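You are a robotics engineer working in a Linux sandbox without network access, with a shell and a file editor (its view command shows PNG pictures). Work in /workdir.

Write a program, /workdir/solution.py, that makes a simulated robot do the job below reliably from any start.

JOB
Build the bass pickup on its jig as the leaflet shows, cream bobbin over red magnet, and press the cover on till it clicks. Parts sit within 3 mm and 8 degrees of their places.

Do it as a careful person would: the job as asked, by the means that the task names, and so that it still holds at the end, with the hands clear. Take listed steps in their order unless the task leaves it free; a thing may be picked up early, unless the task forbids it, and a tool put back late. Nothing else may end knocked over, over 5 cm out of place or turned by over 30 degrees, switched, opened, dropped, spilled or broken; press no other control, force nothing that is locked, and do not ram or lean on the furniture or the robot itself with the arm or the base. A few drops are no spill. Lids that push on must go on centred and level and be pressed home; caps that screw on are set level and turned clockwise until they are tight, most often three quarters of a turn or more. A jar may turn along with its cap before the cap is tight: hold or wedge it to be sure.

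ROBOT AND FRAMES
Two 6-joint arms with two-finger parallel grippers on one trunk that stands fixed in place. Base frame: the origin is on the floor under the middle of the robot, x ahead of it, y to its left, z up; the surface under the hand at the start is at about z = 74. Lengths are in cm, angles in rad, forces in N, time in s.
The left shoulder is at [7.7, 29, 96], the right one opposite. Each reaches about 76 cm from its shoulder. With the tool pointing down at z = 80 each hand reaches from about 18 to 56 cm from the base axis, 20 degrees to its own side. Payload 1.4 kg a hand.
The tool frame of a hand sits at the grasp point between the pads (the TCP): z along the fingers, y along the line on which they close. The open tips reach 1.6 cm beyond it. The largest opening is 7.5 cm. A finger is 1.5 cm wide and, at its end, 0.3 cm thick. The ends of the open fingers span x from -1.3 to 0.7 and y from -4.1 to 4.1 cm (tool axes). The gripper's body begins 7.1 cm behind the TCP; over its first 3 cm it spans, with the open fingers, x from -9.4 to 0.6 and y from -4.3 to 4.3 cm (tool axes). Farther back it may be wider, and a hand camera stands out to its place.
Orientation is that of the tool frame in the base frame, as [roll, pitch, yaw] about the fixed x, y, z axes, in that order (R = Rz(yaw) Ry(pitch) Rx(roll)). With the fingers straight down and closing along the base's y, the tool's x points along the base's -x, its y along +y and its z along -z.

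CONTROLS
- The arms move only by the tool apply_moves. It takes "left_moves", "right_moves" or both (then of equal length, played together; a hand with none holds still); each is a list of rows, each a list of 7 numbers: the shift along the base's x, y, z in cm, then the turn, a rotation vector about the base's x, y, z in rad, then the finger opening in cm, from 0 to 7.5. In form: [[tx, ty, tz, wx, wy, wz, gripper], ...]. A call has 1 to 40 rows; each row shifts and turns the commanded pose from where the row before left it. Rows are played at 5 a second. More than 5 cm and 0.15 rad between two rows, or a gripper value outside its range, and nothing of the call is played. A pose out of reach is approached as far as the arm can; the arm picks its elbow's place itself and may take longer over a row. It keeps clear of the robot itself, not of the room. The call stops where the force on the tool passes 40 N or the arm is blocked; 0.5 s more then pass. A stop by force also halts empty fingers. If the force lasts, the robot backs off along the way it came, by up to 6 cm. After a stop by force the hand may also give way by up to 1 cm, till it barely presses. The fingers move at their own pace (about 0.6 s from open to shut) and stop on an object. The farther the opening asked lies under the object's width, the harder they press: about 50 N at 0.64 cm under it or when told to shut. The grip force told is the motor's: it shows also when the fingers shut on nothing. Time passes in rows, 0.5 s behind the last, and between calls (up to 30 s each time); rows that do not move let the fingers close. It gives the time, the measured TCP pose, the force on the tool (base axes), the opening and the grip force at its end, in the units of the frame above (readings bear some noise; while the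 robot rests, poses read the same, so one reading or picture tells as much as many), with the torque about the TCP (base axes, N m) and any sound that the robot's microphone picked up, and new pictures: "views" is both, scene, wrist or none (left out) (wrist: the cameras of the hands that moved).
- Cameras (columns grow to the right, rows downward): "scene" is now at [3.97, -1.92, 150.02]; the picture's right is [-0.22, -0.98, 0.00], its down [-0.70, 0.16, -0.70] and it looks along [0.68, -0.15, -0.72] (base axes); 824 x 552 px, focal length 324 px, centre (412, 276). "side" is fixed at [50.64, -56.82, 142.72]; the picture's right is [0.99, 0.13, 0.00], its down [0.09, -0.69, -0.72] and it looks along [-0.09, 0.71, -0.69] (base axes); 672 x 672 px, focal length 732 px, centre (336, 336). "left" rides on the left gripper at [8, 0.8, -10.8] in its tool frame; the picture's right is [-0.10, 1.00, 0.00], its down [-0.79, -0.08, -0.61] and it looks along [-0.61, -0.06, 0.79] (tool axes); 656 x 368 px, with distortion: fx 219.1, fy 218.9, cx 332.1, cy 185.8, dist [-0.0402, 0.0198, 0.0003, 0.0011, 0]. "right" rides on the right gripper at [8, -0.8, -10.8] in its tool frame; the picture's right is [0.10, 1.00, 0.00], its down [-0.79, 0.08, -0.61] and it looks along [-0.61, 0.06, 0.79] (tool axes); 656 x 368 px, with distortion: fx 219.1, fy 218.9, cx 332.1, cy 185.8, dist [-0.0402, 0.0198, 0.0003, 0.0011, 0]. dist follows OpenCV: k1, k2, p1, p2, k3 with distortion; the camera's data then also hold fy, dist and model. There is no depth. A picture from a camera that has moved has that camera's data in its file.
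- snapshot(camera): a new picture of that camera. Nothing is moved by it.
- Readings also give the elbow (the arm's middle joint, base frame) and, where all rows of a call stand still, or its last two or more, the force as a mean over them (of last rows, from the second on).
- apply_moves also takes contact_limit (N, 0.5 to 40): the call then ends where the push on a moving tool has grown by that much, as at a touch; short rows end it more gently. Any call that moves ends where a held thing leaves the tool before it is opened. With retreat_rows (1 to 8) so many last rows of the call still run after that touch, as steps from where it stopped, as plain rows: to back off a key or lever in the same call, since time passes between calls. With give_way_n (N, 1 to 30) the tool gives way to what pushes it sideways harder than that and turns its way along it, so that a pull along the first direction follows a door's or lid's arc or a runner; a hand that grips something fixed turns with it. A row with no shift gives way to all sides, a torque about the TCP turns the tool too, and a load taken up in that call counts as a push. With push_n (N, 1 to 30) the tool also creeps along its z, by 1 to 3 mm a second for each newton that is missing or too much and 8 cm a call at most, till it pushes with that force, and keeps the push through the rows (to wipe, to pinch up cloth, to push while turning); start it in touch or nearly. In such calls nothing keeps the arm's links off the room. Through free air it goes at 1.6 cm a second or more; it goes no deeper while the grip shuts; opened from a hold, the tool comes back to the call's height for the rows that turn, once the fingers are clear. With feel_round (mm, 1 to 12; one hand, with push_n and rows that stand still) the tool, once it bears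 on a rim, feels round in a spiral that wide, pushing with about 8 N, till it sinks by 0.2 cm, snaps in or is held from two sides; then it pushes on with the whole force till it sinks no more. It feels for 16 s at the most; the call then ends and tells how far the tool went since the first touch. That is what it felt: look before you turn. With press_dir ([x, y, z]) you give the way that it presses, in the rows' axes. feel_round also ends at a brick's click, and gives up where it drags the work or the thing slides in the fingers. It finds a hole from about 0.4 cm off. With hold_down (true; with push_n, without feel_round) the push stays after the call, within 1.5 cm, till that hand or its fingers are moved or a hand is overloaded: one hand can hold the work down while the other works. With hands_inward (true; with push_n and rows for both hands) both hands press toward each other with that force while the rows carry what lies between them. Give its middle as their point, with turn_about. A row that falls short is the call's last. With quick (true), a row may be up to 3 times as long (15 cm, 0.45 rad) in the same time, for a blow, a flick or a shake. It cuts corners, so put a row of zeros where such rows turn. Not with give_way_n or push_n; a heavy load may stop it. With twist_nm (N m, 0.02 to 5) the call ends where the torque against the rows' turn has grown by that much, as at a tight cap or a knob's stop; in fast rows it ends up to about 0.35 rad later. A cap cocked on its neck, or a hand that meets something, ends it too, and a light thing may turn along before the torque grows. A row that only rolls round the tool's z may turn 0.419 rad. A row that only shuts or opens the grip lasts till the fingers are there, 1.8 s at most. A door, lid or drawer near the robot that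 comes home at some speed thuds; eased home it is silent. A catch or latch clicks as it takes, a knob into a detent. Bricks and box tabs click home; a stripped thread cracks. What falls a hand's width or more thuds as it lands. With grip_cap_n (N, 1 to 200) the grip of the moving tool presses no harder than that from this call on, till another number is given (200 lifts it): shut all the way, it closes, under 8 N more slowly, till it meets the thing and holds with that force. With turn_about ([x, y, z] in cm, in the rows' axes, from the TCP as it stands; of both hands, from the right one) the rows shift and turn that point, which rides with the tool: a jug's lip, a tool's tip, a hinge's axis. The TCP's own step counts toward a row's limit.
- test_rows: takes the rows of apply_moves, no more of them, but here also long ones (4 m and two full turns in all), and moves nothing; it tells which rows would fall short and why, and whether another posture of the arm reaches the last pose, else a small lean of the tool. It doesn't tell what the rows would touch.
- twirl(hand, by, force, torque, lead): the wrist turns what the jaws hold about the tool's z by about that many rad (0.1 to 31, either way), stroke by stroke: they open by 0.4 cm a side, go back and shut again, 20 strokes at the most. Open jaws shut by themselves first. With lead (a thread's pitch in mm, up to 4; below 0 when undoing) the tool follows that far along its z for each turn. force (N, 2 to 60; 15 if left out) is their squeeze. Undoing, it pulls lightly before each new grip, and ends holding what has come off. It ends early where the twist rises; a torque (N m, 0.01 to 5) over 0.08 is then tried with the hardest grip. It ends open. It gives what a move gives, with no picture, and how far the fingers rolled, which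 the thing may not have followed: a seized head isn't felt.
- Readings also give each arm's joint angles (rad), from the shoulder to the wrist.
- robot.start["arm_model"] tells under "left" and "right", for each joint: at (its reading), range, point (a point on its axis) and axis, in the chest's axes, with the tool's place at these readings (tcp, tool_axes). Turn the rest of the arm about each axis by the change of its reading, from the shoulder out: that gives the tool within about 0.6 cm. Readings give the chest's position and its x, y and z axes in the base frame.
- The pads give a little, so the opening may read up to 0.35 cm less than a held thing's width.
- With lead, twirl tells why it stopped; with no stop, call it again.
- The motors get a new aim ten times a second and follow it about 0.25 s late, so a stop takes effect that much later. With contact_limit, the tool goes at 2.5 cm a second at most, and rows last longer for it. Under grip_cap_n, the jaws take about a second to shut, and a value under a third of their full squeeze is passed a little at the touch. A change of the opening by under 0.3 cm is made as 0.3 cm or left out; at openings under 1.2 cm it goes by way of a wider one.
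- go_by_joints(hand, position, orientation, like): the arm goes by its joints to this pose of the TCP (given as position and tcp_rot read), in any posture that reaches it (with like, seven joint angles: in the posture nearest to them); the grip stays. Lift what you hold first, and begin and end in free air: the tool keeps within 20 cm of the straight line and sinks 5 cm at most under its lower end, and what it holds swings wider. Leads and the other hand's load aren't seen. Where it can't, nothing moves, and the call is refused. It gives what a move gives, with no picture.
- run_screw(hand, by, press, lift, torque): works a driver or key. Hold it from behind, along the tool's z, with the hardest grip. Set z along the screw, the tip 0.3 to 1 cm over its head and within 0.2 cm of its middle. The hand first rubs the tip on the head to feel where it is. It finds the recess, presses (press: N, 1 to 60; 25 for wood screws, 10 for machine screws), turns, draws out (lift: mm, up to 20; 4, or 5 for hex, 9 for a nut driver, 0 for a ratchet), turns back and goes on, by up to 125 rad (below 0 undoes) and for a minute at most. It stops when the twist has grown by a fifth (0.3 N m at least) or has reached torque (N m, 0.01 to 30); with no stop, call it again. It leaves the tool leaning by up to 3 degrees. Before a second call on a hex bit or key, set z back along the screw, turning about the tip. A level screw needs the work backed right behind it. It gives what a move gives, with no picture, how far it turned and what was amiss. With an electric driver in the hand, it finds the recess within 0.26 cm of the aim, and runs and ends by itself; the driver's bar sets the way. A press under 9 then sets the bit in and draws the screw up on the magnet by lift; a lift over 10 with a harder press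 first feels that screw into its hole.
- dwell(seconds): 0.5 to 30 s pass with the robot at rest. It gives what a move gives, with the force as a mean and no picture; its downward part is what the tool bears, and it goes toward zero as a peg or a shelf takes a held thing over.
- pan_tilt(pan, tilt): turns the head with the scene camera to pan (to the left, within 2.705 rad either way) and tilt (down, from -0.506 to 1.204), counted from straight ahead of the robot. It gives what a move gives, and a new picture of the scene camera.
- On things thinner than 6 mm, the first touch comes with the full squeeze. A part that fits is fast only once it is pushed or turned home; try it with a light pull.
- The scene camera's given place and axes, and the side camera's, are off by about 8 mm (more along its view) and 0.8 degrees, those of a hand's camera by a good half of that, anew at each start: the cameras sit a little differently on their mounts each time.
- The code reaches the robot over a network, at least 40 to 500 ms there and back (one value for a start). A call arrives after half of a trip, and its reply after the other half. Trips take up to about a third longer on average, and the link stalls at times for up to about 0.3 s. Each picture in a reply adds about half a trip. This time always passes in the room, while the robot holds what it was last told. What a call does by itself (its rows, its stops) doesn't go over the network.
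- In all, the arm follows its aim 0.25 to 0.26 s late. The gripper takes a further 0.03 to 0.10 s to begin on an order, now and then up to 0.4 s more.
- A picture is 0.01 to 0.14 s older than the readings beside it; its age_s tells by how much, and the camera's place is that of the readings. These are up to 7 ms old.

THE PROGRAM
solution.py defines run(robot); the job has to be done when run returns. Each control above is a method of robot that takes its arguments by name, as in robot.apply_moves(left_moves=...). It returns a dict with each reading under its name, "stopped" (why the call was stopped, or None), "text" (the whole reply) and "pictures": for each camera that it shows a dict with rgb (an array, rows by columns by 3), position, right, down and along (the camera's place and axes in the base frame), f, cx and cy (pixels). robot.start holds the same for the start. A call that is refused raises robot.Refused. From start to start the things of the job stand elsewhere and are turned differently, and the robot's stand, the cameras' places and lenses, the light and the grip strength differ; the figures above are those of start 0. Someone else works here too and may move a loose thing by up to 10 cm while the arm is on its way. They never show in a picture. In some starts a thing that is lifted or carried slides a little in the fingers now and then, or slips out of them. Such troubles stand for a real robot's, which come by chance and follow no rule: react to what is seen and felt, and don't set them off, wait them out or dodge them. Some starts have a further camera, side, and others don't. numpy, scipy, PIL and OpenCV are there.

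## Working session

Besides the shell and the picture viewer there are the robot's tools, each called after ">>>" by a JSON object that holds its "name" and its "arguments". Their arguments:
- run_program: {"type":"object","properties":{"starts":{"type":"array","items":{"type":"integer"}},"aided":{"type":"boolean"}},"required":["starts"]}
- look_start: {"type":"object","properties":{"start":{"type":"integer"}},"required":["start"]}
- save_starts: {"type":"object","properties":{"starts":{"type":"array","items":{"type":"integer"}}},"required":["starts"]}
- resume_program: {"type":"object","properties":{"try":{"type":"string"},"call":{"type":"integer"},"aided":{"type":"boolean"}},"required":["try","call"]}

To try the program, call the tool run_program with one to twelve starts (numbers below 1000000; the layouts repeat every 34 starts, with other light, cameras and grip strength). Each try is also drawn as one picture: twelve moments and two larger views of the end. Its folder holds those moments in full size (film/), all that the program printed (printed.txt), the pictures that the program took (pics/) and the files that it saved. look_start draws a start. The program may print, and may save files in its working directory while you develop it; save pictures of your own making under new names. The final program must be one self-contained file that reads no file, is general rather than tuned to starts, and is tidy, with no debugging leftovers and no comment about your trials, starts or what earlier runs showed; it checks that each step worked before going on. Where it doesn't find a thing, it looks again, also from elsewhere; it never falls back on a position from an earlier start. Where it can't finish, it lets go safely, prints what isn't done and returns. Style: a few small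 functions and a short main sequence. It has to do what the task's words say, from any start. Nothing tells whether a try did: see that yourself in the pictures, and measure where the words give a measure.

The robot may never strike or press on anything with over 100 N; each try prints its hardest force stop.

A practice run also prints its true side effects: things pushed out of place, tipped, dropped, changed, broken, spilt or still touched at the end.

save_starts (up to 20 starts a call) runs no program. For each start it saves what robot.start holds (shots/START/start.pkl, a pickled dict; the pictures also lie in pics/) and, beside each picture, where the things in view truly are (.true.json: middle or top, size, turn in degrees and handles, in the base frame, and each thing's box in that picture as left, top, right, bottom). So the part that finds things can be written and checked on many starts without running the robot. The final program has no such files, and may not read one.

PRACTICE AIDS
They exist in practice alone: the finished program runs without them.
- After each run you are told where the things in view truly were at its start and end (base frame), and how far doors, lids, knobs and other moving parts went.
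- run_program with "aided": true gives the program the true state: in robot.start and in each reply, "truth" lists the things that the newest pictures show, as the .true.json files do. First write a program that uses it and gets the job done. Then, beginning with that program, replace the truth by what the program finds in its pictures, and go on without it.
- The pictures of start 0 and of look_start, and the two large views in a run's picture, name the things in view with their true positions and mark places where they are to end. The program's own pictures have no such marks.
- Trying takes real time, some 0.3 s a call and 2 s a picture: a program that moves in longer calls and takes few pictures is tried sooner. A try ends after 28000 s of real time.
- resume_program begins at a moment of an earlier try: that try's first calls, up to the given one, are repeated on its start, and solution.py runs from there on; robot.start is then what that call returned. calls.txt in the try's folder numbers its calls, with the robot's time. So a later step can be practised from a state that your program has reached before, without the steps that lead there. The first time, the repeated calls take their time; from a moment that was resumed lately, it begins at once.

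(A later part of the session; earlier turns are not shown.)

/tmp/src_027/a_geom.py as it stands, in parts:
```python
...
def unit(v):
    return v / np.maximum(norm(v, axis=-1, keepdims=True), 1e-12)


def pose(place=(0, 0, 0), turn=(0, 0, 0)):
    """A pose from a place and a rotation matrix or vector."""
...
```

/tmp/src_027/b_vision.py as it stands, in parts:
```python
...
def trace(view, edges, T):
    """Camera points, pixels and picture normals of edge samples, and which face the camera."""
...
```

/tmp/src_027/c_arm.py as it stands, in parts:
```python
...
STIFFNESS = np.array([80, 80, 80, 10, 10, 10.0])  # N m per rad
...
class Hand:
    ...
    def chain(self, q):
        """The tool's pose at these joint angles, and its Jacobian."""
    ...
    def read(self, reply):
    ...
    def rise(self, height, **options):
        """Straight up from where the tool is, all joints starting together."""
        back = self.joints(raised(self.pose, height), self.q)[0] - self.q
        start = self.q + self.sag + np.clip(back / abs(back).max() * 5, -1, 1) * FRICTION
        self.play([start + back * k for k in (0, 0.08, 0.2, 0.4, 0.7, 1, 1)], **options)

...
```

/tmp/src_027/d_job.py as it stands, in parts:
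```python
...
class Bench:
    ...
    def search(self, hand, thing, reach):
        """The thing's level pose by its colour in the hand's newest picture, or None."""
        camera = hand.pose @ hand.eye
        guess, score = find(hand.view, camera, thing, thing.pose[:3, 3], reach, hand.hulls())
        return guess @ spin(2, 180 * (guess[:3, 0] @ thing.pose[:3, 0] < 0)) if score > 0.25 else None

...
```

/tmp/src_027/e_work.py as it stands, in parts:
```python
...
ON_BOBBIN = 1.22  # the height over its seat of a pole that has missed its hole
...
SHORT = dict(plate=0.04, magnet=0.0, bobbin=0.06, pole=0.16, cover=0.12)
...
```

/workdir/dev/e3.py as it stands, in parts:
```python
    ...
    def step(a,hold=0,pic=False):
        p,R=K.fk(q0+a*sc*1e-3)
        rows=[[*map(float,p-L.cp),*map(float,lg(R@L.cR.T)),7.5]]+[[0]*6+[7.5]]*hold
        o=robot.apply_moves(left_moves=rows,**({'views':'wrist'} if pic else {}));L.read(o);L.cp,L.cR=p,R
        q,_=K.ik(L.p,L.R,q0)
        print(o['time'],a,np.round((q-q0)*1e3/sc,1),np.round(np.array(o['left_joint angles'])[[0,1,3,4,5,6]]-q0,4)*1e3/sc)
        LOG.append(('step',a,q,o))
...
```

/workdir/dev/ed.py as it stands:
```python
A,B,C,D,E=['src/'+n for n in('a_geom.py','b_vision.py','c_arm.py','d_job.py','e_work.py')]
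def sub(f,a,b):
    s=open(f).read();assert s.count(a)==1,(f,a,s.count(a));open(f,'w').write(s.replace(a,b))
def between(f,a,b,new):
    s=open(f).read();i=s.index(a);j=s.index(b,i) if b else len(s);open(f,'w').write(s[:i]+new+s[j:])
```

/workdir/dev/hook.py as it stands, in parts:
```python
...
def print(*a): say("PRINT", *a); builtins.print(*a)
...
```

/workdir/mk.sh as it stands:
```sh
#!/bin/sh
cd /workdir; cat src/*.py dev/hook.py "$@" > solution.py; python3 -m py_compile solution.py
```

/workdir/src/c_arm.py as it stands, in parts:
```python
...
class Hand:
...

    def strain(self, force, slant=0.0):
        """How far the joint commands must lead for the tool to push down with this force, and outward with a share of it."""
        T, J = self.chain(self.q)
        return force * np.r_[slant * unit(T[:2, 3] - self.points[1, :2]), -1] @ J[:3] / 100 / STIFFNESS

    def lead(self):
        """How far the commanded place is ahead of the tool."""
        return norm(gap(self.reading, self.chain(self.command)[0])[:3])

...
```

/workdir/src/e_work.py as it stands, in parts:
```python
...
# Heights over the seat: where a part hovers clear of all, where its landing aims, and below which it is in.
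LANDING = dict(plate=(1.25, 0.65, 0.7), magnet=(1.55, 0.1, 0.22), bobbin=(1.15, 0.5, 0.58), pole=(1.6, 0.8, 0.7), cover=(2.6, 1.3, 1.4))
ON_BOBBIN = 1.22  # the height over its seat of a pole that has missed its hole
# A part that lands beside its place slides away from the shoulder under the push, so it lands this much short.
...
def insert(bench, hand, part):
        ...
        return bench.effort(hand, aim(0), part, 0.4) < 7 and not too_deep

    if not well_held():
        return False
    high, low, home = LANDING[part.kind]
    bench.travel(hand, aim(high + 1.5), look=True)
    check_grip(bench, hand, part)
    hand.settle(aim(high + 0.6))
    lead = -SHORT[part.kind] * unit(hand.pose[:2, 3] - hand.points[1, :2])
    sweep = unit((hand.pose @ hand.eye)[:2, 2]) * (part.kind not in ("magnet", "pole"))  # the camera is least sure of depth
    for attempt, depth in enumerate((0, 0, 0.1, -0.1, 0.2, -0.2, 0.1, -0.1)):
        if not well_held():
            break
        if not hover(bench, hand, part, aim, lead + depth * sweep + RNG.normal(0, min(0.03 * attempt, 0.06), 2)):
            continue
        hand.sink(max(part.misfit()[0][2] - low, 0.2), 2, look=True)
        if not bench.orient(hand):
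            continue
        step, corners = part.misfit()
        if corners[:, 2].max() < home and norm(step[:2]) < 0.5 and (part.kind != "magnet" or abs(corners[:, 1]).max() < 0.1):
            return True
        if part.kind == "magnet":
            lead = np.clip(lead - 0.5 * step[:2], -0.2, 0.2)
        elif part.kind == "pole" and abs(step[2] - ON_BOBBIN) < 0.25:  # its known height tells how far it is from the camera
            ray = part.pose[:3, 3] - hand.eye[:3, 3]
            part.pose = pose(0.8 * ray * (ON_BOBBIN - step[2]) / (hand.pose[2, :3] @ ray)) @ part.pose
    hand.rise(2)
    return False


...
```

```bash
cd /workdir; cat > t58.py <<'E'
import re,glob,numpy as np,sys
np.set_printoptions(precision=2,suppress=True,linewidth=200)
def vec(s):return np.array(s.split(),float)
R={}
for d in sorted(glob.glob('runs/02[2-9]_start*')+glob.glob('runs/03*_start*')):
    L=[];yaw=None;cz=None
    for l in open(d+'/trace.txt'):
        m=re.search(r'plan (\w+) (\w+) True tilt (\S+) yaw (\S+)',l)
        if m:name,side=m[1],m[2];L=[];q=l.split('q [')[1]
        m=re.search(r'pick \w+ open \S+ corner \[(.*?)\]',l)
        if m:cz=vec(m[1])[2]
        m=re.search(r'LAND.*from \[(.*?)\] to \[(.*?)\]',l)
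        if m:L.append((vec(m[1]),vec(m[2])))
        m=re.search(r'install (\w+) True',l)
        if m and L and m[1] in('cream','black'):R.setdefault(m[1],[]).append((d[5:],side[0],cz,L));L=[]
for n in R:
    print(n)
    for d,s,cz,L in R[n]:
        if n=='black':print(d,s,cz,' '.join(f"({b[0]:.2f},{b[1]:.2f}|{b[2]:.2f})" for a,b in L))
    A=np.array([L[-1][1] for *_,L in R[n]]);print('last mean',A.mean(0),'sd',A.std(0),'n',np.mean([len(x[3]) for x in R[n]]))
    A=np.array([b for *_,L in R[n] for a,b in L[:-1]]);print('miss mean',A.mean(0),'sd',A.std(0))
    A=np.array([b[:2]-a[:2] for *_,L in R[n] for a,b in L]);print('drift',A.mean(0),A.std(0))
E
python3 t58.py
```

```text
cream
last mean [-0.05 -0.11  0.07 -0.02  0.1   0.03] sd [0.02 0.04 0.04 0.19 0.15 0.13] n 1.2666666666666666
miss mean [ 0.   -0.01  0.81  0.2  -0.05  0.03] sd [0.12 0.05 0.01 0.16 0.23 0.17]
drift [ 0.02 -0.05] [0.06 0.06]
black
022_start40 l 0.22 (0.03,0.00|0.35)
022_start41 r 0.18 (0.01,0.03|0.37)
022_start42 r 0.25 (0.01,-0.06|0.31)
022_start43 r 0.05 (0.10,0.08|0.68) (0.06,0.01|0.68) (-0.04,0.04|0.69) (0.06,0.08|0.68) (0.04,0.08|0.68) (0.28,-0.06|0.67) (0.03,0.17|0.51)
022_start45 r 0.16 (0.04,-0.05|0.40)
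023_start44 r 0.1 (0.06,-0.04|0.73) (0.09,0.07|1.06) (-0.01,0.05|0.45)
023_start47 r 0.06 (0.01,0.04|0.54)
023_start48 r 0.07 (0.01,0.11|0.56) (0.12,-0.07|0.75) (0.03,0.11|0.55)
023_start49 l 0.12 (-0.01,-0.01|0.43)
024_start47 l 0.22 (0.04,0.04|0.39)
024_start51 r 0.19 (0.04,-0.10|0.39)
024_start52 l 0.21 (0.15,-0.09|0.70) (0.13,-0.05|0.71) (0.03,-0.11|0.33)
024_start53 l 0.12 (0.09,-0.04|0.71) (0.10,0.01|0.71) (0.03,-0.14|0.48)
024_start55 r 0.24 (0.14,0.07|0.83) (0.00,0.06|0.82) (-0.02,0.09|0.82) (-0.00,-0.06|0.81) (0.02,0.27|0.78) (0.08,-0.21|0.34)
024_start56 l 0.22 (0.02,-0.04|0.41)
024_start57 r 0.08 (0.05,-0.06|0.45)
024_start58 l 0.2 (0.15,-0.07|0.74) (0.02,-0.08|0.41)
024_start59 r 0.23 (-0.00,0.00|0.32)
027_start51 r 0.24 (0.06,-0.08|0.32)
027_start54 l 0.1 (0.04,-0.05|0.48)
027_start55 r 0.03 (0.12,0.01|0.84) (0.05,0.10|0.81) (0.16,0.07|0.79) (0.08,-0.01|0.82) (0.04,0.18|0.81) (0.09,-0.18|0.48)
027_start56 l 0.19 (0.06,0.02|0.73) (-0.00,0.12|0.73) (0.02,-0.07|0.41)
027_start59 r 0.15 (0.04,0.06|0.36)
027_start60 r -0.0 (0.03,0.01|0.57) (0.03,-0.01|0.53) (0.14,0.17|0.73) (0.05,-0.08|0.72) (0.01,0.21|0.76) (-0.00,-0.40|0.78) (0.04,0.02|0.51)
027_start61 r 0.1 (0.08,-0.00|0.72) (0.04,0.04|0.71) (0.01,0.20|0.49)
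027_start62 r 0.18 (0.04,-0.17|0.72) (0.13,0.08|0.69) (0.01,0.07|0.41)
027_start63 l -0.01 (0.02,0.08|0.53)
027_start64 r 0.18 (0.03,0.06|0.37)
last mean [ 0.03 -0.01  0.42  0.07 -0.23 -0.01] sd [0.02 0.1  0.07 0.34 0.18 0.13] n 2.3214285714285716
miss mean [ 0.07  0.02  0.74  0.26 -0.17  0.05] sd [0.06 0.11 0.09 0.39 0.19 0.13]
drift [0.1  0.01] [0.06 0.07]
```

```bash
cd /workdir; cat > /tmp/e.py <<'E'
exec(open('dev/ed.py').read())
sub(E,"ON_BOBBIN = 1.22  # the height over its seat of a pole that has missed its hole","ON_TOP = dict(pole=1.22, bobbin=0.76)  # the height over its seat of a part that has missed its hole or studs")
sub(E,"bobbin=(1.15, 0.5, 0.58)","bobbin=(1.15, 0.5, 0.63)")
sub(E,"    lead = -SHORT[part.kind] * unit(hand.pose[:2, 3] - hand.points[1, :2])","    lead = short = -SHORT[part.kind] * hand.outward()")
sub(E,"(0, 0, 0.1, -0.1, 0.2, -0.2, 0.1, -0.1)","(0, 0, 0.1, -0.1, 0, 0.2, -0.2, 0.1, -0.1)")
between(E,'        elif part.kind == "pole" and abs(step[2] - ON_BOBBIN)','    hand.rise(2)\n    return False','''        elif abs(step[2] / ON_TOP.get(part.kind, np.inf) - 1) < 0.2:  # its known height tells how far it is from the camera
            ray = hand.pose[:3, :3] @ (part.pose - hand.eye)[:3, 3]
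            lead = short + 0.8 * (step[2] - ON_TOP[part.kind]) * ray[:2] / ray[2]
''')
between(C,'    def strain','    def lead','''    def outward(self):
        """The level direction from the shoulder to the tool."""
        return unit(self.pose[:2, 3] - self.points[1, :2])

    def strain(self, force, slant=0.0):
        """How far the joint commands must lead to push down with this force, and outward with a share of it."""
        return force * np.r_[slant * self.outward(), -1] @ self.chain(self.q)[1][:3] / 100 / STIFFNESS

''')
E
python3 /tmp/e.py; ./mk.sh; cat src/*.py | awk 'length>120' | wc -l;  cat src/*.py | awk 'length>130' | wc -l; which flake8 pyflakes black ruff
```

```text
34
8which: no flake8 in (/usr/local/sbin:/usr/local/bin:/usr/sbin:/usr/bin:/sbin:/bin)
which: no pyflakes in (/usr/local/sbin:/usr/local/bin:/usr/sbin:/usr/bin:/sbin:/bin)
which: no black in (/usr/local/sbin:/usr/local/bin:/usr/sbin:/usr/bin:/sbin:/bin)
which: no ruff in (/usr/local/sbin:/usr/local/bin:/usr/sbin:/usr/bin:/sbin:/bin)
```

>>> {"name": "run_program", "arguments": {"starts": [61,65,66,67,68,69,70,71,72,73,74,75], "aided": true}}

```text
start 61: the program ran to its end; ended at 1212 s after 438 calls; force stops 0; side effects: none; picture: runs/028_start61/film.png
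truly, at the start (base frame, cm): brass base plate middle [44.0, 14.2, 76.0], turned -90.0 degrees; red bar magnet middle [49.6, 18.5, 74.3], turned -91.0 degrees; cream bobbin middle [38.1, 1.7, 74.6], turned -107.0 degrees; blue bar magnet middle [55.1, 14.2, 75.2], turned -90.0 degrees; black bobbin middle [45.0, -2.9, 74.6], turned -101.0 degrees; pole piece middle [48.6, -14.1, 75.5], turned -90.0 degrees; pole piece middle [48.6, -17.9, 75.5], turned -90.0 degrees; pole piece middle [52.2, -14.1, 75.5], turned -90.0 degrees; pole piece middle [52.2, -17.9, 75.5], turned -90.0 degrees; pole piece middle [55.8, -14.1, 75.5], turned -104.0 degrees; pole piece middle [55.8, -17.9, 75.5], turned -90.0 degrees; pole piece middle [59.4, -14.1, 75.5], turned -90.0 degrees; pole piece middle [59.4, -17.9, 75.5], turned -90.0 degrees; bass pickup cover middle [64.1, 9.7, 75.0], turned -91.0 degrees; thumb nut middle [42.1, 27.9, 89.7], turned -90.0 degrees; flannel middle [35.5, -53.4, 76.0], its own corners [[32.0, -41.4, 74.2], [35.3, -52.5, 74.1], [46.6, -61.9, 75.8], [30.9, -51.8, 74.2]], 24% lying open
truly, at the end (base frame, cm): brass base plate middle [53.5, -1.0, 76.8], turned -90.0 degrees; red bar magnet middle [52.4, -1.1, 76.5], turned 90.0 degrees; cream bobbin middle [52.4, -1.0, 77.4], turned -90.0 degrees; blue bar magnet middle [54.6, -1.0, 76.5], turned -90.0 degrees; black bobbin middle [54.6, -1.0, 77.4], turned -90.0 degrees; pole piece middle [54.6, 0.0, 77.7], turned -114.0 degrees; pole piece middle [54.6, 1.9, 77.7], turned -111.0 degrees; pole piece middle [54.6, -4.0, 77.7], turned -101.0 degrees; pole piece middle [54.6, -2.0, 77.7], turned -110.0 degrees; pole piece middle [52.4, -0.1, 77.7], turned -102.0 degrees; pole piece middle [52.4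, 1.9, 77.7], turned -101.0 degrees; pole piece middle [52.4, -3.9, 77.7], turned -89.0 degrees; pole piece middle [52.4, -2.0, 77.7], turned -93.0 degrees; bass pickup cover middle [53.5, -1.0, 77.3], turned -90.0 degrees; thumb nut middle [42.1, 27.9, 89.7], turned -90.0 degrees; valve cage middle [42.1, 38.0, 86.0], turned -90.0 degrees
truly, parts that move: amplifier tone knob turns from -135 (shut) to 135 (open) degrees: -135 at the start, -135 to -135 on the way, -135 at the end
cover: it is not where it was seen; trying again
cover: stopped in row 7 (left hand): the held thing left the tool; the commanded pose is now the measured one; trying again
cover: it is not in the hand; trying again
The pickup is built and its cover has clicked.

start 65: the program ran to its end; ended at 1115 s after 451 calls; force stops 0; side effects: none; picture: runs/028_start65/film.png
truly, at the start (base frame, cm): brass base plate middle [44.0, 14.2, 76.0], turned -90.0 degrees; red bar magnet middle [49.3, 16.3, 74.3], turned -98.0 degrees; cream bobbin middle [42.1, -0.8, 74.6], turned -122.0 degrees; blue bar magnet middle [56.8, 16.3, 74.3], turned -93.0 degrees; black bobbin middle [43.1, -16.7, 74.6], turned -95.0 degrees; pole piece middle [48.6, -14.1, 75.5], turned -90.0 degrees; pole piece middle [48.6, -17.9, 75.5], turned -90.0 degrees; pole piece middle [52.2, -14.1, 75.5], turned -90.0 degrees; pole piece middle [52.2, -17.9, 75.5], turned -90.0 degrees; pole piece middle [55.8, -14.1, 75.5], turned -90.0 degrees; pole piece middle [55.8, -17.9, 75.5], turned -90.0 degrees; pole piece middle [59.4, -14.1, 75.5], turned -90.0 degrees; pole piece middle [59.4, -17.9, 75.5], turned -90.0 degrees; bass pickup cover middle [67.5, 14.1, 75.0], turned -101.0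 degrees; thumb nut middle [42.1, 27.9, 89.7], turned -90.0 degrees; flannel middle [35.5, -53.4, 76.0], its own corners [[31.9, -41.4, 74.2], [35.3, -52.5, 74.1], [46.6, -61.9, 75.8], [30.9, -51.9, 74.2]], 24% lying open
truly, at the end (base frame, cm): brass base plate middle [53.5, -1.0, 76.8], turned -90.0 degrees; red bar magnet middle [52.4, -1.1, 76.5], turned 90.0 degrees; cream bobbin middle [52.3, -1.0, 77.4], turned -90.0 degrees; blue bar magnet middle [54.6, -1.1, 76.5], turned -90.0 degrees; black bobbin middle [54.5, -1.0, 77.4], turned -90.0 degrees; pole piece middle [54.6, -0.1, 77.7], turned -90.0 degrees; pole piece middle [54.6, 1.9, 77.7], turned -90.0 degrees; pole piece middle [54.6, -4.0, 77.7], turned -92.0 degrees; pole piece middle [54.6, -2.0, 77.7], turned -92.0 degrees; pole piece middle [52.4, -0.1, 77.7], turned -90.0 degrees; pole piece middle [52.4, 1.9, 77.7], turned -91.0 degrees; pole piece middle [52.3, -4.0, 77.7], turned -90.0 degrees; pole piece middle [52.4, -2.0, 77.7], turned -91.0 degrees; bass pickup cover middle [53.5, -1.0, 77.3], turned -90.0 degrees; thumb nut middle [42.1, 27.9, 89.7], turned -90.0 degrees; valve cage middle [42.1, 38.0, 86.0], turned -90.0 degrees
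truly, parts that move: amplifier tone knob turns from -135 (shut) to 135 (open) degrees: -135 at the start, -135 to -135 on the way, -135 at the end
black: it is not where it was seen; trying again
The pickup is built and its cover has clicked.

start 66: the program ran to its end; ended at 1233 s after 440 calls; force stops 0; side effects: none; picture: runs/028_start66/film.png
truly, at the start (base frame, cm): brass base plate middle [44.0, 14.2, 76.0], turned -90.0 degrees; red bar magnet middle [50.0, 14.9, 75.0], turned -103.0 degrees; cream bobbin middle [37.9, -1.2, 74.6], turned -74.0 degrees; blue bar magnet middle [55.1, 14.2, 75.2], turned -90.0 degrees; black bobbin middle [45.0, -10.1, 74.6], turned -94.0 degrees; pole piece middle [48.6, -14.1, 75.5], turned -90.0 degrees; pole piece middle [48.6, -17.9, 75.5], turned -90.0 degrees; pole piece middle [52.2, -14.1, 75.5], turned -90.0 degrees; pole piece middle [52.2, -17.9, 75.5], turned -90.0 degrees; pole piece middle [55.8, -14.1, 75.5], turned -90.0 degrees; pole piece middle [55.8, -17.9, 75.5], turned -90.0 degrees; pole piece middle [59.4, -14.1, 75.5], turned -90.0 degrees; pole piece middle [59.4, -17.9, 75.5], turned -90.0 degrees; bass pickup cover middle [62.2, 18.1, 75.0], turned -102.0 degrees; thumb nut middle [42.1, 27.9, 89.7], turned -90.0 degrees; rectifier valve middle [42.1, 32.0, 82.6], turned -90.0 degrees
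truly, at the end (base frame, cm): brass base plate middle [53.5, -1.0, 76.8], turned -90.0 degrees; red bar magnet middle [52.4, -1.1, 76.5], turned -90.0 degrees; cream bobbin middle [52.4, -1.0, 77.4], turned -90.0 degrees; blue bar magnet middle [54.6, -1.1, 76.5], turned -90.0 degrees; black bobbin middle [54.5, -1.0, 77.4], turned -90.0 degrees; pole piece middle [54.6, -0.1, 77.7], turned -91.0 degrees; pole piece middle [54.6, 1.9, 77.7], turned -90.0 degrees; pole piece middle [54.5, -4.0, 77.7], turned -92.0 degrees; pole piece middle [54.6, -2.0, 77.7], turned -90.0 degrees; pole piece middle [52.4, 0.0, 77.7], turned -90.0 degrees; pole piece middle [52.4, 1.9, 77.7], turned -91.0 degrees; pole piece middle [52.4, -3.9, 77.7], turned -91.0 degrees; pole piece middle [52.4, -2.0, 77.7], turned -91.0 degrees; bass pickup cover middle [53.5, -1.0, 77.3], turned -90.0 degrees; thumb nut middle [42.1, 27.9, 89.7], turned -90.0 degrees; valve cage middle [42.1, 38.0, 86.0], turned -90.0 degrees
truly, parts that move: amplifier tone knob turns from -135 (shut) to 135 (open) degrees: -135 at the start, -135 to -135 on the way, -135 at the end
red: the hand does not get where it should; trying again
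The pickup is built and its cover has clicked.

start 67: the program ran to its end; ended at 1172 s after 426 calls; force stops 0; side effects: none; picture: runs/028_start67/film.png
truly, at the start (base frame, cm): brass base plate middle [44.0, 14.2, 76.0], turned -90.0 degrees; red bar magnet middle [50.8, 14.6, 75.2], turned -91.0 degrees; cream bobbin middle [43.5, 0.4, 74.6], turned -113.0 degrees; blue bar magnet middle [56.6, 17.9, 74.3], turned -85.0 degrees; black bobbin middle [40.8, -14.0, 74.6], turned -54.0 degrees; pole piece middle [48.6, -14.1, 75.5], turned -90.0 degrees; pole piece middle [48.6, -17.9, 75.5], turned -90.0 degrees; pole piece middle [52.2, -14.1, 75.5], turned -90.0 degrees; pole piece middle [52.2, -17.9, 75.5], turned -90.0 degrees; pole piece middle [55.8, -14.1, 75.5], turned -90.0 degrees; pole piece middle [55.8, -17.9, 75.5], turned -90.0 degrees; pole piece middle [59.4, -14.1, 75.5], turned -90.0 degrees; pole piece middle [59.4, -17.9, 75.5], turned -90.0 degrees; bass pickup cover middle [62.6, 9.0, 75.0], turned -89.0 degrees; thumb nut middle [42.1, 27.9, 89.7], turned -90.0 degrees; flannel middle [35.5, -53.4, 76.0], its own corners [[32.0, -41.4, 74.2], [35.3, -52.5, 74.1], [46.6, -61.9, 75.8], [30.9, -51.8, 74.2]], 24% lying open
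truly, at the end (base frame, cm): brass base plate middle [53.5, -1.0, 76.8], turned -90.0 degrees; red bar magnet middle [52.4, -1.1, 76.5], turned 90.0 degrees; cream bobbin middle [52.4, -1.0, 77.4], turned -90.0 degrees; blue bar magnet middle [54.6, -1.0, 76.5], turned -90.0 degrees; black bobbin middle [54.6, -1.0, 77.4], turned 90.0 degrees; pole piece middle [54.6, -0.1, 77.7], turned -90.0 degrees; pole piece middle [54.6, 1.9, 77.7], turned -90.0 degrees; pole piece middle [54.6, -4.0, 77.7], turned -90.0 degrees; pole piece middle [54.6, -2.0, 77.7], turned -90.0 degrees; pole piece middle [52.4, -0.1, 77.7], turned -91.0 degrees; pole piece middle [52.4, 1.9, 77.7], turned -90.0 degrees; pole piece middle [52.4, -4.0, 77.7], turned -90.0 degrees; pole piece middle [52.4, -2.0, 77.7], turned -92.0 degrees; bass pickup cover middle [53.5, -1.0, 77.3], turned -90.0 degrees; thumb nut middle [42.1, 27.9, 89.7], turned -90.0 degrees; valve cage middle [42.1, 38.0, 86.0], turned -90.0 degrees
truly, parts that move: amplifier tone knob turns from -135 (shut) to 135 (open) degrees: -135 at the start, -135 to -135 on the way, -135 at the end
The pickup is built and its cover has clicked.

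start 68: the program ran to its end; ended at 406 s after 152 calls; force stops 0; side effects: none; picture: runs/028_start68/film.png
truly, at the start (base frame, cm): brass base plate middle [44.0, 14.2, 76.0], turned -90.0 degrees; red bar magnet middle [49.1, 15.8, 74.3], turned -86.0 degrees; cream bobbin middle [41.9, 0.9, 74.6], turned -107.0 degrees; blue bar magnet middle [56.3, 18.0, 74.5], turned -84.0 degrees; black bobbin middle [39.3, -10.3, 74.6], turned -103.0 degrees; pole piece middle [48.6, -14.1, 75.5], turned -90.0 degrees; pole piece middle [48.6, -17.9, 75.5], turned -90.0 degrees; pole piece middle [52.2, -14.1, 75.5], turned -90.0 degrees; pole piece middle [52.2, -17.9, 75.5], turned -90.0 degrees; pole piece middle [55.8, -14.1, 75.5], turned -90.0 degrees; pole piece middle [55.8, -17.9, 75.5], turned -90.0 degrees; pole piece middle [59.4, -14.1, 75.5], turned -90.0 degrees; pole piece middle [59.4, -17.9, 75.5], turned -90.0 degrees; bass pickup cover middle [63.1, 11.3, 75.0], turned -88.0 degrees; thumb nut middle [42.1, 48.1, 89.7], turned -90.0 degrees; valve cage middle [42.1, 38.0, 86.0], turned -90.0 degrees
truly, at the end (base frame, cm): brass base plate middle [53.5, -1.0, 76.8], turned -90.0 degrees; red bar magnet middle [52.4, -1.2, 76.5], turned 91.0 degrees; cream bobbin middle [41.9, 0.9, 74.6], turned -107.0 degrees; blue bar magnet middle [25.4, -1.6, 74.3], turned -101.0 degrees; black bobbin middle [39.3, -10.3, 74.6], turned -103.0 degrees; pole piece middle [48.6, -14.1, 75.5], turned -90.0 degrees; pole piece middle [48.6, -17.9, 75.5], turned -90.0 degrees; pole piece middle [52.2, -14.1, 75.5], turned -90.0 degrees; pole piece middle [52.2, -17.9, 75.5], turned -90.0 degrees; pole piece middle [55.8, -14.1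, 75.5], turned -90.0 degrees; pole piece middle [55.8, -17.9, 75.5], turned -90.0 degrees; pole piece middle [59.4, -14.1, 75.5], turned -90.0 degrees; pole piece middle [59.4, -17.9, 75.5], turned -90.0 degrees; bass pickup cover middle [63.1, 11.3, 75.0], turned -88.0 degrees; thumb nut middle [42.1, 27.9, 89.7], turned -90.0 degrees; valve cage middle [42.1, 38.0, 86.0], turned -90.0 degrees
truly, parts that move: amplifier tone knob turns from -135 (shut) to 135 (open) degrees: -135 at the start, -135 to -135 on the way, -135 at the end
blue: it is not where it was seen; trying again
blue: out of reach; trying again
blue: out of reach; trying again
blue: out of reach; trying again
blue: out of reach; trying again
blue: out of reach; trying again
blue: out of reach; trying again
blue: out of reach; trying again
blue: out of reach; trying again
blue: out of reach; trying again
blue: out of reach; trying again
blue: out of reach; trying again
blue: out of reach; trying again
blue: out of reach; trying again
blue: out of reach; trying again
Not done: the blue does not go into its place. Not in place: blue, cream, black, pole, pole, pole, pole, pole, pole, pole, pole, cover

start 69: the program ran to its end; ended at 1200 s after 418 calls; force stops 0; side effects: none; picture: runs/028_start69/film.png
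truly, at the start (base frame, cm): brass base plate middle [44.0, 14.2, 76.0], turned -90.0 degrees; red bar magnet middle [48.9, 18.0, 74.3], turned -83.0 degrees; cream bobbin middle [40.3, -1.1, 74.6], turned -67.0 degrees; blue bar magnet middle [55.0, 13.8, 75.2], turned -92.0 degrees; black bobbin middle [34.2, -2.1, 74.6], turned -94.0 degrees; pole piece middle [48.6, -14.1, 75.5], turned -90.0 degrees; pole piece middle [48.6, -17.9, 75.5], turned -90.0 degrees; pole piece middle [52.2, -14.1, 75.5], turned -90.0 degrees; pole piece middle [52.2, -17.9, 75.5], turned -90.0 degrees; pole piece middle [55.8, -14.1, 75.5], turned -90.0 degrees; pole piece middle [55.8, -17.9, 75.5], turned -90.0 degrees; pole piece middle [59.4, -14.1, 75.5], turned -90.0 degrees; pole piece middle [59.4, -17.9, 75.5], turned -90.0 degrees; bass pickup cover middle [60.4, 12.7, 75.0], turned -88.0 degrees; thumb nut middle [42.1, 27.9, 89.7], turned -90.0 degrees; rectifier valve middle [42.1, 32.0, 82.6], turned -90.0 degrees
truly, at the end (base frame, cm): brass base plate middle [53.5, -1.0, 76.8], turned -90.0 degrees; red bar magnet middle [52.3, -1.2, 76.5], turned -90.0 degrees; cream bobbin middle [52.4, -1.0, 77.4], turned -90.0 degrees; blue bar magnet middle [54.6, -1.1, 76.5], turned -90.0 degrees; black bobbin middle [54.6, -1.0, 77.4], turned -90.0 degrees; pole piece middle [54.6, 0.0, 77.7], turned -90.0 degrees; pole piece middle [54.6, 1.9, 77.7], turned -91.0 degrees; pole piece middle [54.6, -3.9, 77.7], turned -91.0 degrees; pole piece middle [54.6, -2.0, 77.7], turned -90.0 degrees; pole piece middle [52.4, 0.0, 77.7], turned -92.0 degrees; pole piece middle [52.4, 1.9, 77.7], turned -91.0 degrees; pole piece middle [52.4, -4.0, 77.7], turned -92.0 degrees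; pole piece middle [52.4, -2.0, 77.7], turned -90.0 degrees; bass pickup cover middle [53.5, -1.0, 77.3], turned -89.0 degrees; thumb nut middle [42.1, 27.9, 89.7], turned -90.0 degrees; valve cage middle [42.1, 38.0, 86.0], turned -90.0 degrees
truly, parts that move: amplifier tone knob turns from -135 (shut) to 135 (open) degrees: -135 at the start, -135 to -135 on the way, -135 at the end
The pickup is built and its cover has clicked.

start 70: the program ran to its end; ended at 1058 s after 421 calls; force stops 0; side effects: none; picture: runs/028_start70/film.png
truly, at the start (base frame, cm): brass base plate middle [44.0, 14.2, 76.0], turned -90.0 degrees; red bar magnet middle [49.2, 16.3, 74.3], turned -95.0 degrees; cream bobbin middle [38.5, -0.5, 74.6], turned -112.0 degrees; blue bar magnet middle [55.3, 13.8, 75.2], turned -92.0 degrees; black bobbin middle [44.7, -8.1, 74.6], turned -81.0 degrees; pole piece middle [48.6, -14.1, 75.5], turned -90.0 degrees; pole piece middle [48.6, -17.9, 75.5], turned -90.0 degrees; pole piece middle [52.2, -14.1, 75.5], turned -90.0 degrees; pole piece middle [52.2, -17.9, 75.5], turned -90.0 degrees; pole piece middle [55.8, -14.1, 75.5], turned -90.0 degrees; pole piece middle [55.8, -17.9, 75.5], turned -90.0 degrees; pole piece middle [59.4, -14.1, 75.5], turned -90.0 degrees; pole piece middle [59.4, -17.9, 75.5], turned -90.0 degrees; bass pickup cover middle [60.7, 15.8, 75.0], turned -97.0 degrees; thumb nut middle [42.1, 27.9, 89.7], turned -90.0 degrees; flannel middle [35.5, -53.4, 76.0], its own corners [[31.9, -41.4, 74.2], [35.3, -52.5, 74.1], [46.6, -61.9, 75.8], [30.9, -51.9, 74.2]], 24% lying open
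truly, at the end (base frame, cm): brass base plate middle [53.5, -1.0, 76.8], turned -90.0 degrees; red bar magnet middle [52.4, -1.1, 76.5], turned 90.0 degrees; cream bobbin middle [52.4, -1.0, 77.4], turned -90.0 degrees; blue bar magnet middle [54.6, -1.1, 76.5], turned -90.0 degrees; black bobbin middle [54.6, -1.0, 77.4], turned -90.0 degrees; pole piece middle [54.6, -0.1, 77.7], turned -91.0 degrees; pole piece middle [54.6, 1.9, 77.7], turned -91.0 degrees; pole piece middle [54.6, -4.0, 77.7], turned -90.0 degrees; pole piece middle [54.6, -2.0, 77.7], turned -91.0 degrees; pole piece middle [52.4, -0.1, 77.7], turned -91.0 degrees; pole piece middle [52.4, 1.9, 77.7], turned -91.0 degrees; pole piece middle [52.4, -4.0, 77.7], turned -93.0 degrees; pole piece middle [52.4, -2.0, 77.7], turned -91.0 degrees; bass pickup cover middle [53.5, -1.0, 77.3], turned -90.0 degrees; thumb nut middle [42.1, 27.9, 89.7], turned -90.0 degrees; valve cage middle [42.1, 38.0, 86.0], turned -90.0 degrees
truly, parts that move: amplifier tone knob turns from -135 (shut) to 135 (open) degrees: -135 at the start, -135 to -135 on the way, -135 at the end
The pickup is built and its cover has clicked.

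start 71: the program ran to its end; ended at 1058 s after 411 calls; force stops 0; side effects: none; picture: runs/028_start71/film.png
truly, at the start (base frame, cm): brass base plate middle [44.0, 14.2, 76.0], turned -90.0 degrees; red bar magnet middle [50.4, 14.6, 75.2], turned -86.0 degrees; cream bobbin middle [41.0, 0.3, 74.6], turned -102.0 degrees; blue bar magnet middle [56.4, 13.8, 74.6], turned -90.0 degrees; black bobbin middle [38.6, -11.0, 74.6], turned -70.0 degrees; pole piece middle [48.6, -14.1, 75.5], turned -90.0 degrees; pole piece middle [48.6, -17.9, 75.5], turned -90.0 degrees; pole piece middle [52.2, -14.1, 75.5], turned -90.0 degrees; pole piece middle [52.2, -17.9, 75.5], turned -90.0 degrees; pole piece middle [55.8, -14.1, 75.5], turned -81.0 degrees; pole piece middle [55.8, -17.9, 75.5], turned -90.0 degrees; pole piece middle [59.4, -14.1, 75.5], turned -90.0 degrees; pole piece middle [59.4, -17.9, 75.5], turned -90.0 degrees; bass pickup cover middle [61.6, 15.2, 75.0], turned -83.0 degrees; thumb nut middle [42.1, 27.9, 89.7], turned -90.0 degrees; flannel middle [35.5, -53.4, 76.0], its own corners [[31.9, -41.4, 74.2], [35.3, -52.5, 74.1], [46.6, -61.9, 75.8], [30.9, -51.9, 74.2]], 24% lying open
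truly, at the end (base frame, cm): brass base plate middle [53.5, -1.0, 76.8], turned -90.0 degrees; red bar magnet middle [52.4, -1.1, 76.5], turned -89.0 degrees; cream bobbin middle [52.4, -1.1, 77.4], turned -90.0 degrees; blue bar magnet middle [54.6, -1.1, 76.5], turned -89.0 degrees; black bobbin middle [54.5, -1.0, 77.4], turned -90.0 degrees; pole piece middle [54.6, -0.1, 77.7], turned -90.0 degrees; pole piece middle [54.6, 1.9, 77.7], turned -90.0 degrees; pole piece middle [54.6, -4.0, 77.7], turned -91.0 degrees; pole piece middle [54.6, -2.0, 77.7], turned -90.0 degrees; pole piece middle [52.4, -0.1, 77.7], turned -80.0 degrees; pole piece middle [52.4, 1.9, 77.7], turned -90.0 degrees; pole piece middle [52.4, -4.0, 77.7], turned -93.0 degrees; pole piece middle [52.4, -2.0, 77.7], turned -91.0 degrees; bass pickup cover middle [53.5, -1.0, 77.3], turned -90.0 degrees; thumb nut middle [42.1, 27.9, 89.7], turned -90.0 degrees; valve cage middle [42.1, 38.0, 86.0], turned -90.0 degrees
truly, parts that move: amplifier tone knob turns from -135 (shut) to 135 (open) degrees: -135 at the start, -135 to -135 on the way, -135 at the end
The pickup is built and its cover has clicked.

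start 72: the program crashed; ended at 50 s after 15 calls; force stops 0; side effects: none; picture: runs/028_start72/film.png
truly, at the start (base frame, cm): brass base plate middle [44.0, 14.2, 76.0], turned -90.0 degrees; red bar magnet middle [49.5, 14.2, 74.3], turned -89.0 degrees; cream bobbin middle [42.9, -0.9, 74.6], turned -109.0 degrees; blue bar magnet middle [57.3, 14.1, 74.3], turned -89.0 degrees; black bobbin middle [40.7, -15.3, 74.6], turned -54.0 degrees; pole piece middle [48.6, -14.1, 75.5], turned -90.0 degrees; pole piece middle [48.6, -17.9, 75.5], turned -90.0 degrees; pole piece middle [52.2, -14.1, 75.5], turned -90.0 degrees; pole piece middle [52.2, -17.9, 75.5], turned -90.0 degrees; pole piece middle [55.8, -14.1, 75.5], turned -90.0 degrees; pole piece middle [55.8, -17.9, 75.5], turned -90.0 degrees; pole piece middle [59.4, -14.1, 75.5], turned -90.0 degrees; pole piece middle [59.4, -17.9, 75.5], turned -90.0 degrees; bass pickup cover middle [64.5, 11.4, 75.0], turned -104.0 degrees; thumb nut middle [42.1, 27.9, 89.7], turned -90.0 degrees; rectifier valve middle [42.1, 32.0, 82.6], turned -90.0 degrees
truly, at the end (base frame, cm): brass base plate middle [44.0, 14.2, 76.0], turned -90.0 degrees; red bar magnet middle [49.5, 14.2, 74.3], turned -89.0 degrees; cream bobbin middle [42.9, -0.9, 74.6], turned -109.0 degrees; blue bar magnet middle [57.3, 14.1, 74.3], turned -89.0 degrees; black bobbin middle [40.7, -15.3, 74.6], turned -54.0 degrees; pole piece middle [48.6, -14.1, 75.5], turned -90.0 degrees; pole piece middle [48.6, -17.9, 75.5], turned -90.0 degrees; pole piece middle [52.2, -14.1, 75.5], turned -90.0 degrees; pole piece middle [52.2, -17.9, 75.5], turned -90.0 degrees; pole piece middle [55.8, -14.1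, 75.5], turned -90.0 degrees; pole piece middle [55.8, -17.9, 75.5], turned -90.0 degrees; pole piece middle [59.4, -14.1, 75.5], turned -90.0 degrees; pole piece middle [59.4, -17.9, 75.5], turned -90.0 degrees; bass pickup cover middle [64.5, 11.4, 75.0], turned -104.0 degrees; thumb nut middle [42.1, 27.9, 89.7], turned -90.0 degrees; rectifier valve middle [42.1, 32.0, 82.6], turned -90.0 degrees
Traceback (most recent call last):
  File "solution.py", line 1443, in run
    try: _run(Spy(robot))
         ~~~~^^^^^^^^^^^^
  File "solution.py", line 1328, in run
    install(bench, part)
    ~~~~~~~^^^^^^^^^^^^^
  File "solution.py", line 1419, in g
    try: r = f(*a, **k)
             ~^^^^^^^^^
  File "solution.py", line 1271, in install
    direct = pick(bench, part)
  File "solution.py", line 1419, in g
    try: r = f(*a, **k)
             ~^^^^^^^^^
  File "solution.py", line 1124, in pick
    hand, grasp, direct = plan(bench, part)
                          ~~~~^^^^^^^^^^^^^
  File "solution.py", line 1419, in g
    try: r = f(*a, **k)
             ~^^^^^^^^^
  File "solution.py", line 1079, in plan
    there, *way = choose(bench, part, part.pose, spare_poses(part, places), part.kind in ("magnet", "pole") or tilt(part.pose) > 8)
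                  ~~~~~~^^^^^^^^^^^^^^^^^^^^^^^^^^^^^^^^^^^^^^^^^^^^^^^^^^^^^^^^^^^^^^^^^^^^^^^^^^^^^^^^^^^^^^^^^^^^^^^^^^^^^^^^^^^
  File "solution.py", line 1028, in choose
    for (cost, grasp), hand in product(grasps(part, T, askew), bench.hands):
                                       ~~~~~~^^^^^^^^^^^^^^^^
  File "solution.py", line 1010, in grasps
    slants = [(0, 0)] + askew * [(0, 12), (0, -12), (0, 24), (0, -24), *product((20, -20), (12, -12))]
                        ~~~~~~^~~~~~~~~~~~~~~~~~~~~~~~~~~~~~~~~~~~~~~~~~~~~~~~~~~~~~~~~~~~~~~~~~~~~~~~
TypeError: can't multiply sequence by non-int of type 'numpy.bool'

start 73: the program ran to its end; ended at 999 s after 402 calls; force stops 0; side effects: none; picture: runs/028_start73/film.png
truly, at the start (base frame, cm): brass base plate middle [44.0, 14.2, 76.0], turned -90.0 degrees; red bar magnet middle [50.9, 14.2, 75.2], turned -90.0 degrees; cream bobbin middle [41.0, 0.1, 74.6], turned -99.0 degrees; blue bar magnet middle [55.3, 14.4, 75.2], turned -88.0 degrees; black bobbin middle [40.8, -10.3, 74.6], turned -88.0 degrees; pole piece middle [48.6, -14.1, 75.5], turned -90.0 degrees; pole piece middle [48.6, -17.9, 75.5], turned -90.0 degrees; pole piece middle [52.2, -14.1, 75.5], turned -90.0 degrees; pole piece middle [52.2, -17.9, 75.5], turned -90.0 degrees; pole piece middle [55.8, -14.1, 75.5], turned -90.0 degrees; pole piece middle [55.8, -17.9, 75.5], turned -96.0 degrees; pole piece middle [59.4, -14.1, 75.5], turned -90.0 degrees; pole piece middle [59.4, -17.9, 75.5], turned -90.0 degrees; bass pickup cover middle [61.9, 7.3, 75.0], turned -74.0 degrees; thumb nut middle [42.1, 27.9, 89.7], turned -90.0 degrees; rectifier valve middle [42.1, 32.0, 82.6], turned -90.0 degrees
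truly, at the end (base frame, cm): brass base plate middle [53.5, -1.0, 76.8], turned -90.0 degrees; red bar magnet middle [52.4, -1.1, 76.5], turned -90.0 degrees; cream bobbin middle [52.4, -0.9, 77.4], turned -90.0 degrees; blue bar magnet middle [54.6, -0.9, 76.5], turned -90.0 degrees; black bobbin middle [54.5, -0.9, 77.4], turned -90.0 degrees; pole piece middle [54.6, 0.0, 77.7], turned -91.0 degrees; pole piece middle [54.6, 2.0, 77.7], turned -90.0 degrees; pole piece middle [54.6, -3.9, 77.7], turned -91.0 degrees; pole piece middle [54.6, -1.9, 77.7], turned -89.0 degrees; pole piece middle [52.4, 0.0, 77.7], turned -89.0 degrees; pole piece middle [52.4, 2.0, 77.7], turned -96.0 degrees; pole piece middle [52.3, -3.9, 77.7], turned -89.0 degrees; pole piece middle [52.3, -1.9, 77.7], turned -89.0 degrees; bass pickup cover middle [53.5, -1.0, 77.3], turned -90.0 degrees; thumb nut middle [42.1, 27.9, 89.7], turned -90.0 degrees; valve cage middle [42.1, 38.0, 86.0], turned -90.0 degrees
truly, parts that move: amplifier tone knob turns from -135 (shut) to 135 (open) degrees: -135 at the start, -135 to -135 on the way, -135 at the end
The pickup is built and its cover has clicked.

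start 74: the program ran to its end; ended at 1010 s after 397 calls; force stops 0; side effects: none; picture: runs/028_start74/film.png
truly, at the start (base frame, cm): brass base plate middle [44.0, 14.2, 76.0], turned -90.0 degrees; red bar magnet middle [48.3, 13.1, 74.3], turned -86.0 degrees; cream bobbin middle [41.0, 2.4, 74.6], turned -78.0 degrees; blue bar magnet middle [57.2, 12.3, 74.3], turned -92.0 degrees; black bobbin middle [37.2, -9.6, 74.6], turned -76.0 degrees; pole piece middle [48.6, -14.1, 75.5], turned -90.0 degrees; pole piece middle [48.6, -17.9, 75.5], turned -90.0 degrees; pole piece middle [52.2, -14.1, 75.5], turned -90.0 degrees; pole piece middle [52.2, -17.9, 75.5], turned -90.0 degrees; pole piece middle [55.8, -14.1, 75.5], turned -90.0 degrees; pole piece middle [55.8, -17.9, 75.5], turned -90.0 degrees; pole piece middle [59.4, -14.1, 75.5], turned -90.0 degrees; pole piece middle [59.4, -17.9, 75.5], turned -90.0 degrees; bass pickup cover middle [62.3, 15.9, 75.0], turned -88.0 degrees; thumb nut middle [42.1, 27.9, 89.7], turned -90.0 degrees; rectifier valve middle [42.1, 32.0, 82.6], turned -90.0 degrees
truly, at the end (base frame, cm): brass base plate middle [53.5, -1.0, 76.8], turned -90.0 degrees; red bar magnet middle [52.3, -1.0, 76.5], turned -90.0 degrees; cream bobbin middle [52.4, -1.0, 77.4], turned -90.0 degrees; blue bar magnet middle [54.6, -0.9, 76.5], turned -90.0 degrees; black bobbin middle [54.5, -1.0, 77.4], turned -90.0 degrees; pole piece middle [54.6, -0.1, 77.7], turned -90.0 degrees; pole piece middle [54.6, 1.9, 77.7], turned -89.0 degrees; pole piece middle [54.6, -4.0, 77.7], turned -90.0 degrees; pole piece middle [54.6, -2.0, 77.7], turned -90.0 degrees; pole piece middle [52.4, -0.1, 77.7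], turned -90.0 degrees; pole piece middle [52.4, 1.9, 77.7], turned -91.0 degrees; pole piece middle [52.4, -4.0, 77.7], turned -90.0 degrees; pole piece middle [52.4, -2.0, 77.7], turned -90.0 degrees; bass pickup cover middle [53.5, -1.0, 77.3], turned -90.0 degrees; thumb nut middle [42.1, 27.9, 89.7], turned -90.0 degrees; valve cage middle [42.1, 38.0, 86.0], turned -90.0 degrees
truly, parts that move: amplifier tone knob turns from -135 (shut) to 135 (open) degrees: -135 at the start, -135 to -135 on the way, -135 at the end
cream: it is not where it was seen; trying again
The pickup is built and its cover has clicked.

start 75: the program ran to its end; ended at 1467 s after 499 calls; force stops 0; side effects: none; picture: runs/028_start75/film.png
truly, at the start (base frame, cm): brass base plate middle [44.0, 14.2, 76.0], turned -90.0 degrees; red bar magnet middle [51.4, 14.3, 75.2], turned -87.0 degrees; cream bobbin middle [38.0, -3.4, 74.6], turned -103.0 degrees; blue bar magnet middle [54.9, 14.3, 75.2], turned -85.0 degrees; black bobbin middle [43.5, -5.9, 74.6], turned -78.0 degrees; pole piece middle [48.6, -14.1, 75.5], turned -90.0 degrees; pole piece middle [48.6, -17.9, 75.5], turned -90.0 degrees; pole piece middle [52.2, -14.1, 75.5], turned -90.0 degrees; pole piece middle [52.2, -17.9, 75.5], turned -90.0 degrees; pole piece middle [55.8, -14.1, 75.5], turned -90.0 degrees; pole piece middle [55.8, -17.9, 75.5], turned -90.0 degrees; pole piece middle [59.4, -14.1, 75.5], turned -90.0 degrees; pole piece middle [59.4, -17.9, 75.5], turned -90.0 degrees; bass pickup cover middle [62.2, 15.0, 75.0], turned -97.0 degrees; thumb nut middle [42.1, 48.1, 89.7], turned -90.0 degrees; valve cage middle [42.1, 38.0, 86.0], turned -90.0 degrees
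truly, at the end (base frame, cm): brass base plate middle [53.5, -1.0, 76.8], turned -90.0 degrees; red bar magnet middle [52.4, -0.9, 76.5], turned 90.0 degrees; cream bobbin middle [52.3, -1.0, 77.4], turned -90.0 degrees; blue bar magnet middle [54.6, -0.9, 76.5], turned -90.0 degrees; black bobbin middle [54.5, -1.0, 77.4], turned -90.0 degrees; pole piece middle [54.6, -0.1, 77.7], turned -92.0 degrees; pole piece middle [54.6, 1.9, 77.7], turned -90.0 degrees; pole piece middle [54.5, -4.0, 77.7], turned -92.0 degrees; pole piece middle [54.5, -2.0, 77.7], turned -90.0 degrees; pole piece middle [52.3, -0.1, 77.7], turned -91.0 degrees; pole piece middle [52.3, 1.9, 77.7], turned -90.0 degrees; pole piece middle [52.3, -4.0, 77.7], turned -91.0 degrees; pole piece middle [52.3, -2.0, 77.7], turned -92.0 degrees; bass pickup cover middle [53.5, -1.0, 77.3], turned -90.0 degrees; thumb nut middle [42.1, 27.9, 89.7], turned -90.0 degrees; valve cage middle [42.1, 38.0, 86.0], turned -90.0 degrees
truly, parts that move: amplifier tone knob turns from -135 (shut) to 135 (open) degrees: -135 at the start, -135 to -135 on the way, -135 at the end
cover: it is not where it was seen; trying again
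The pickup is built and its cover has clicked.
```

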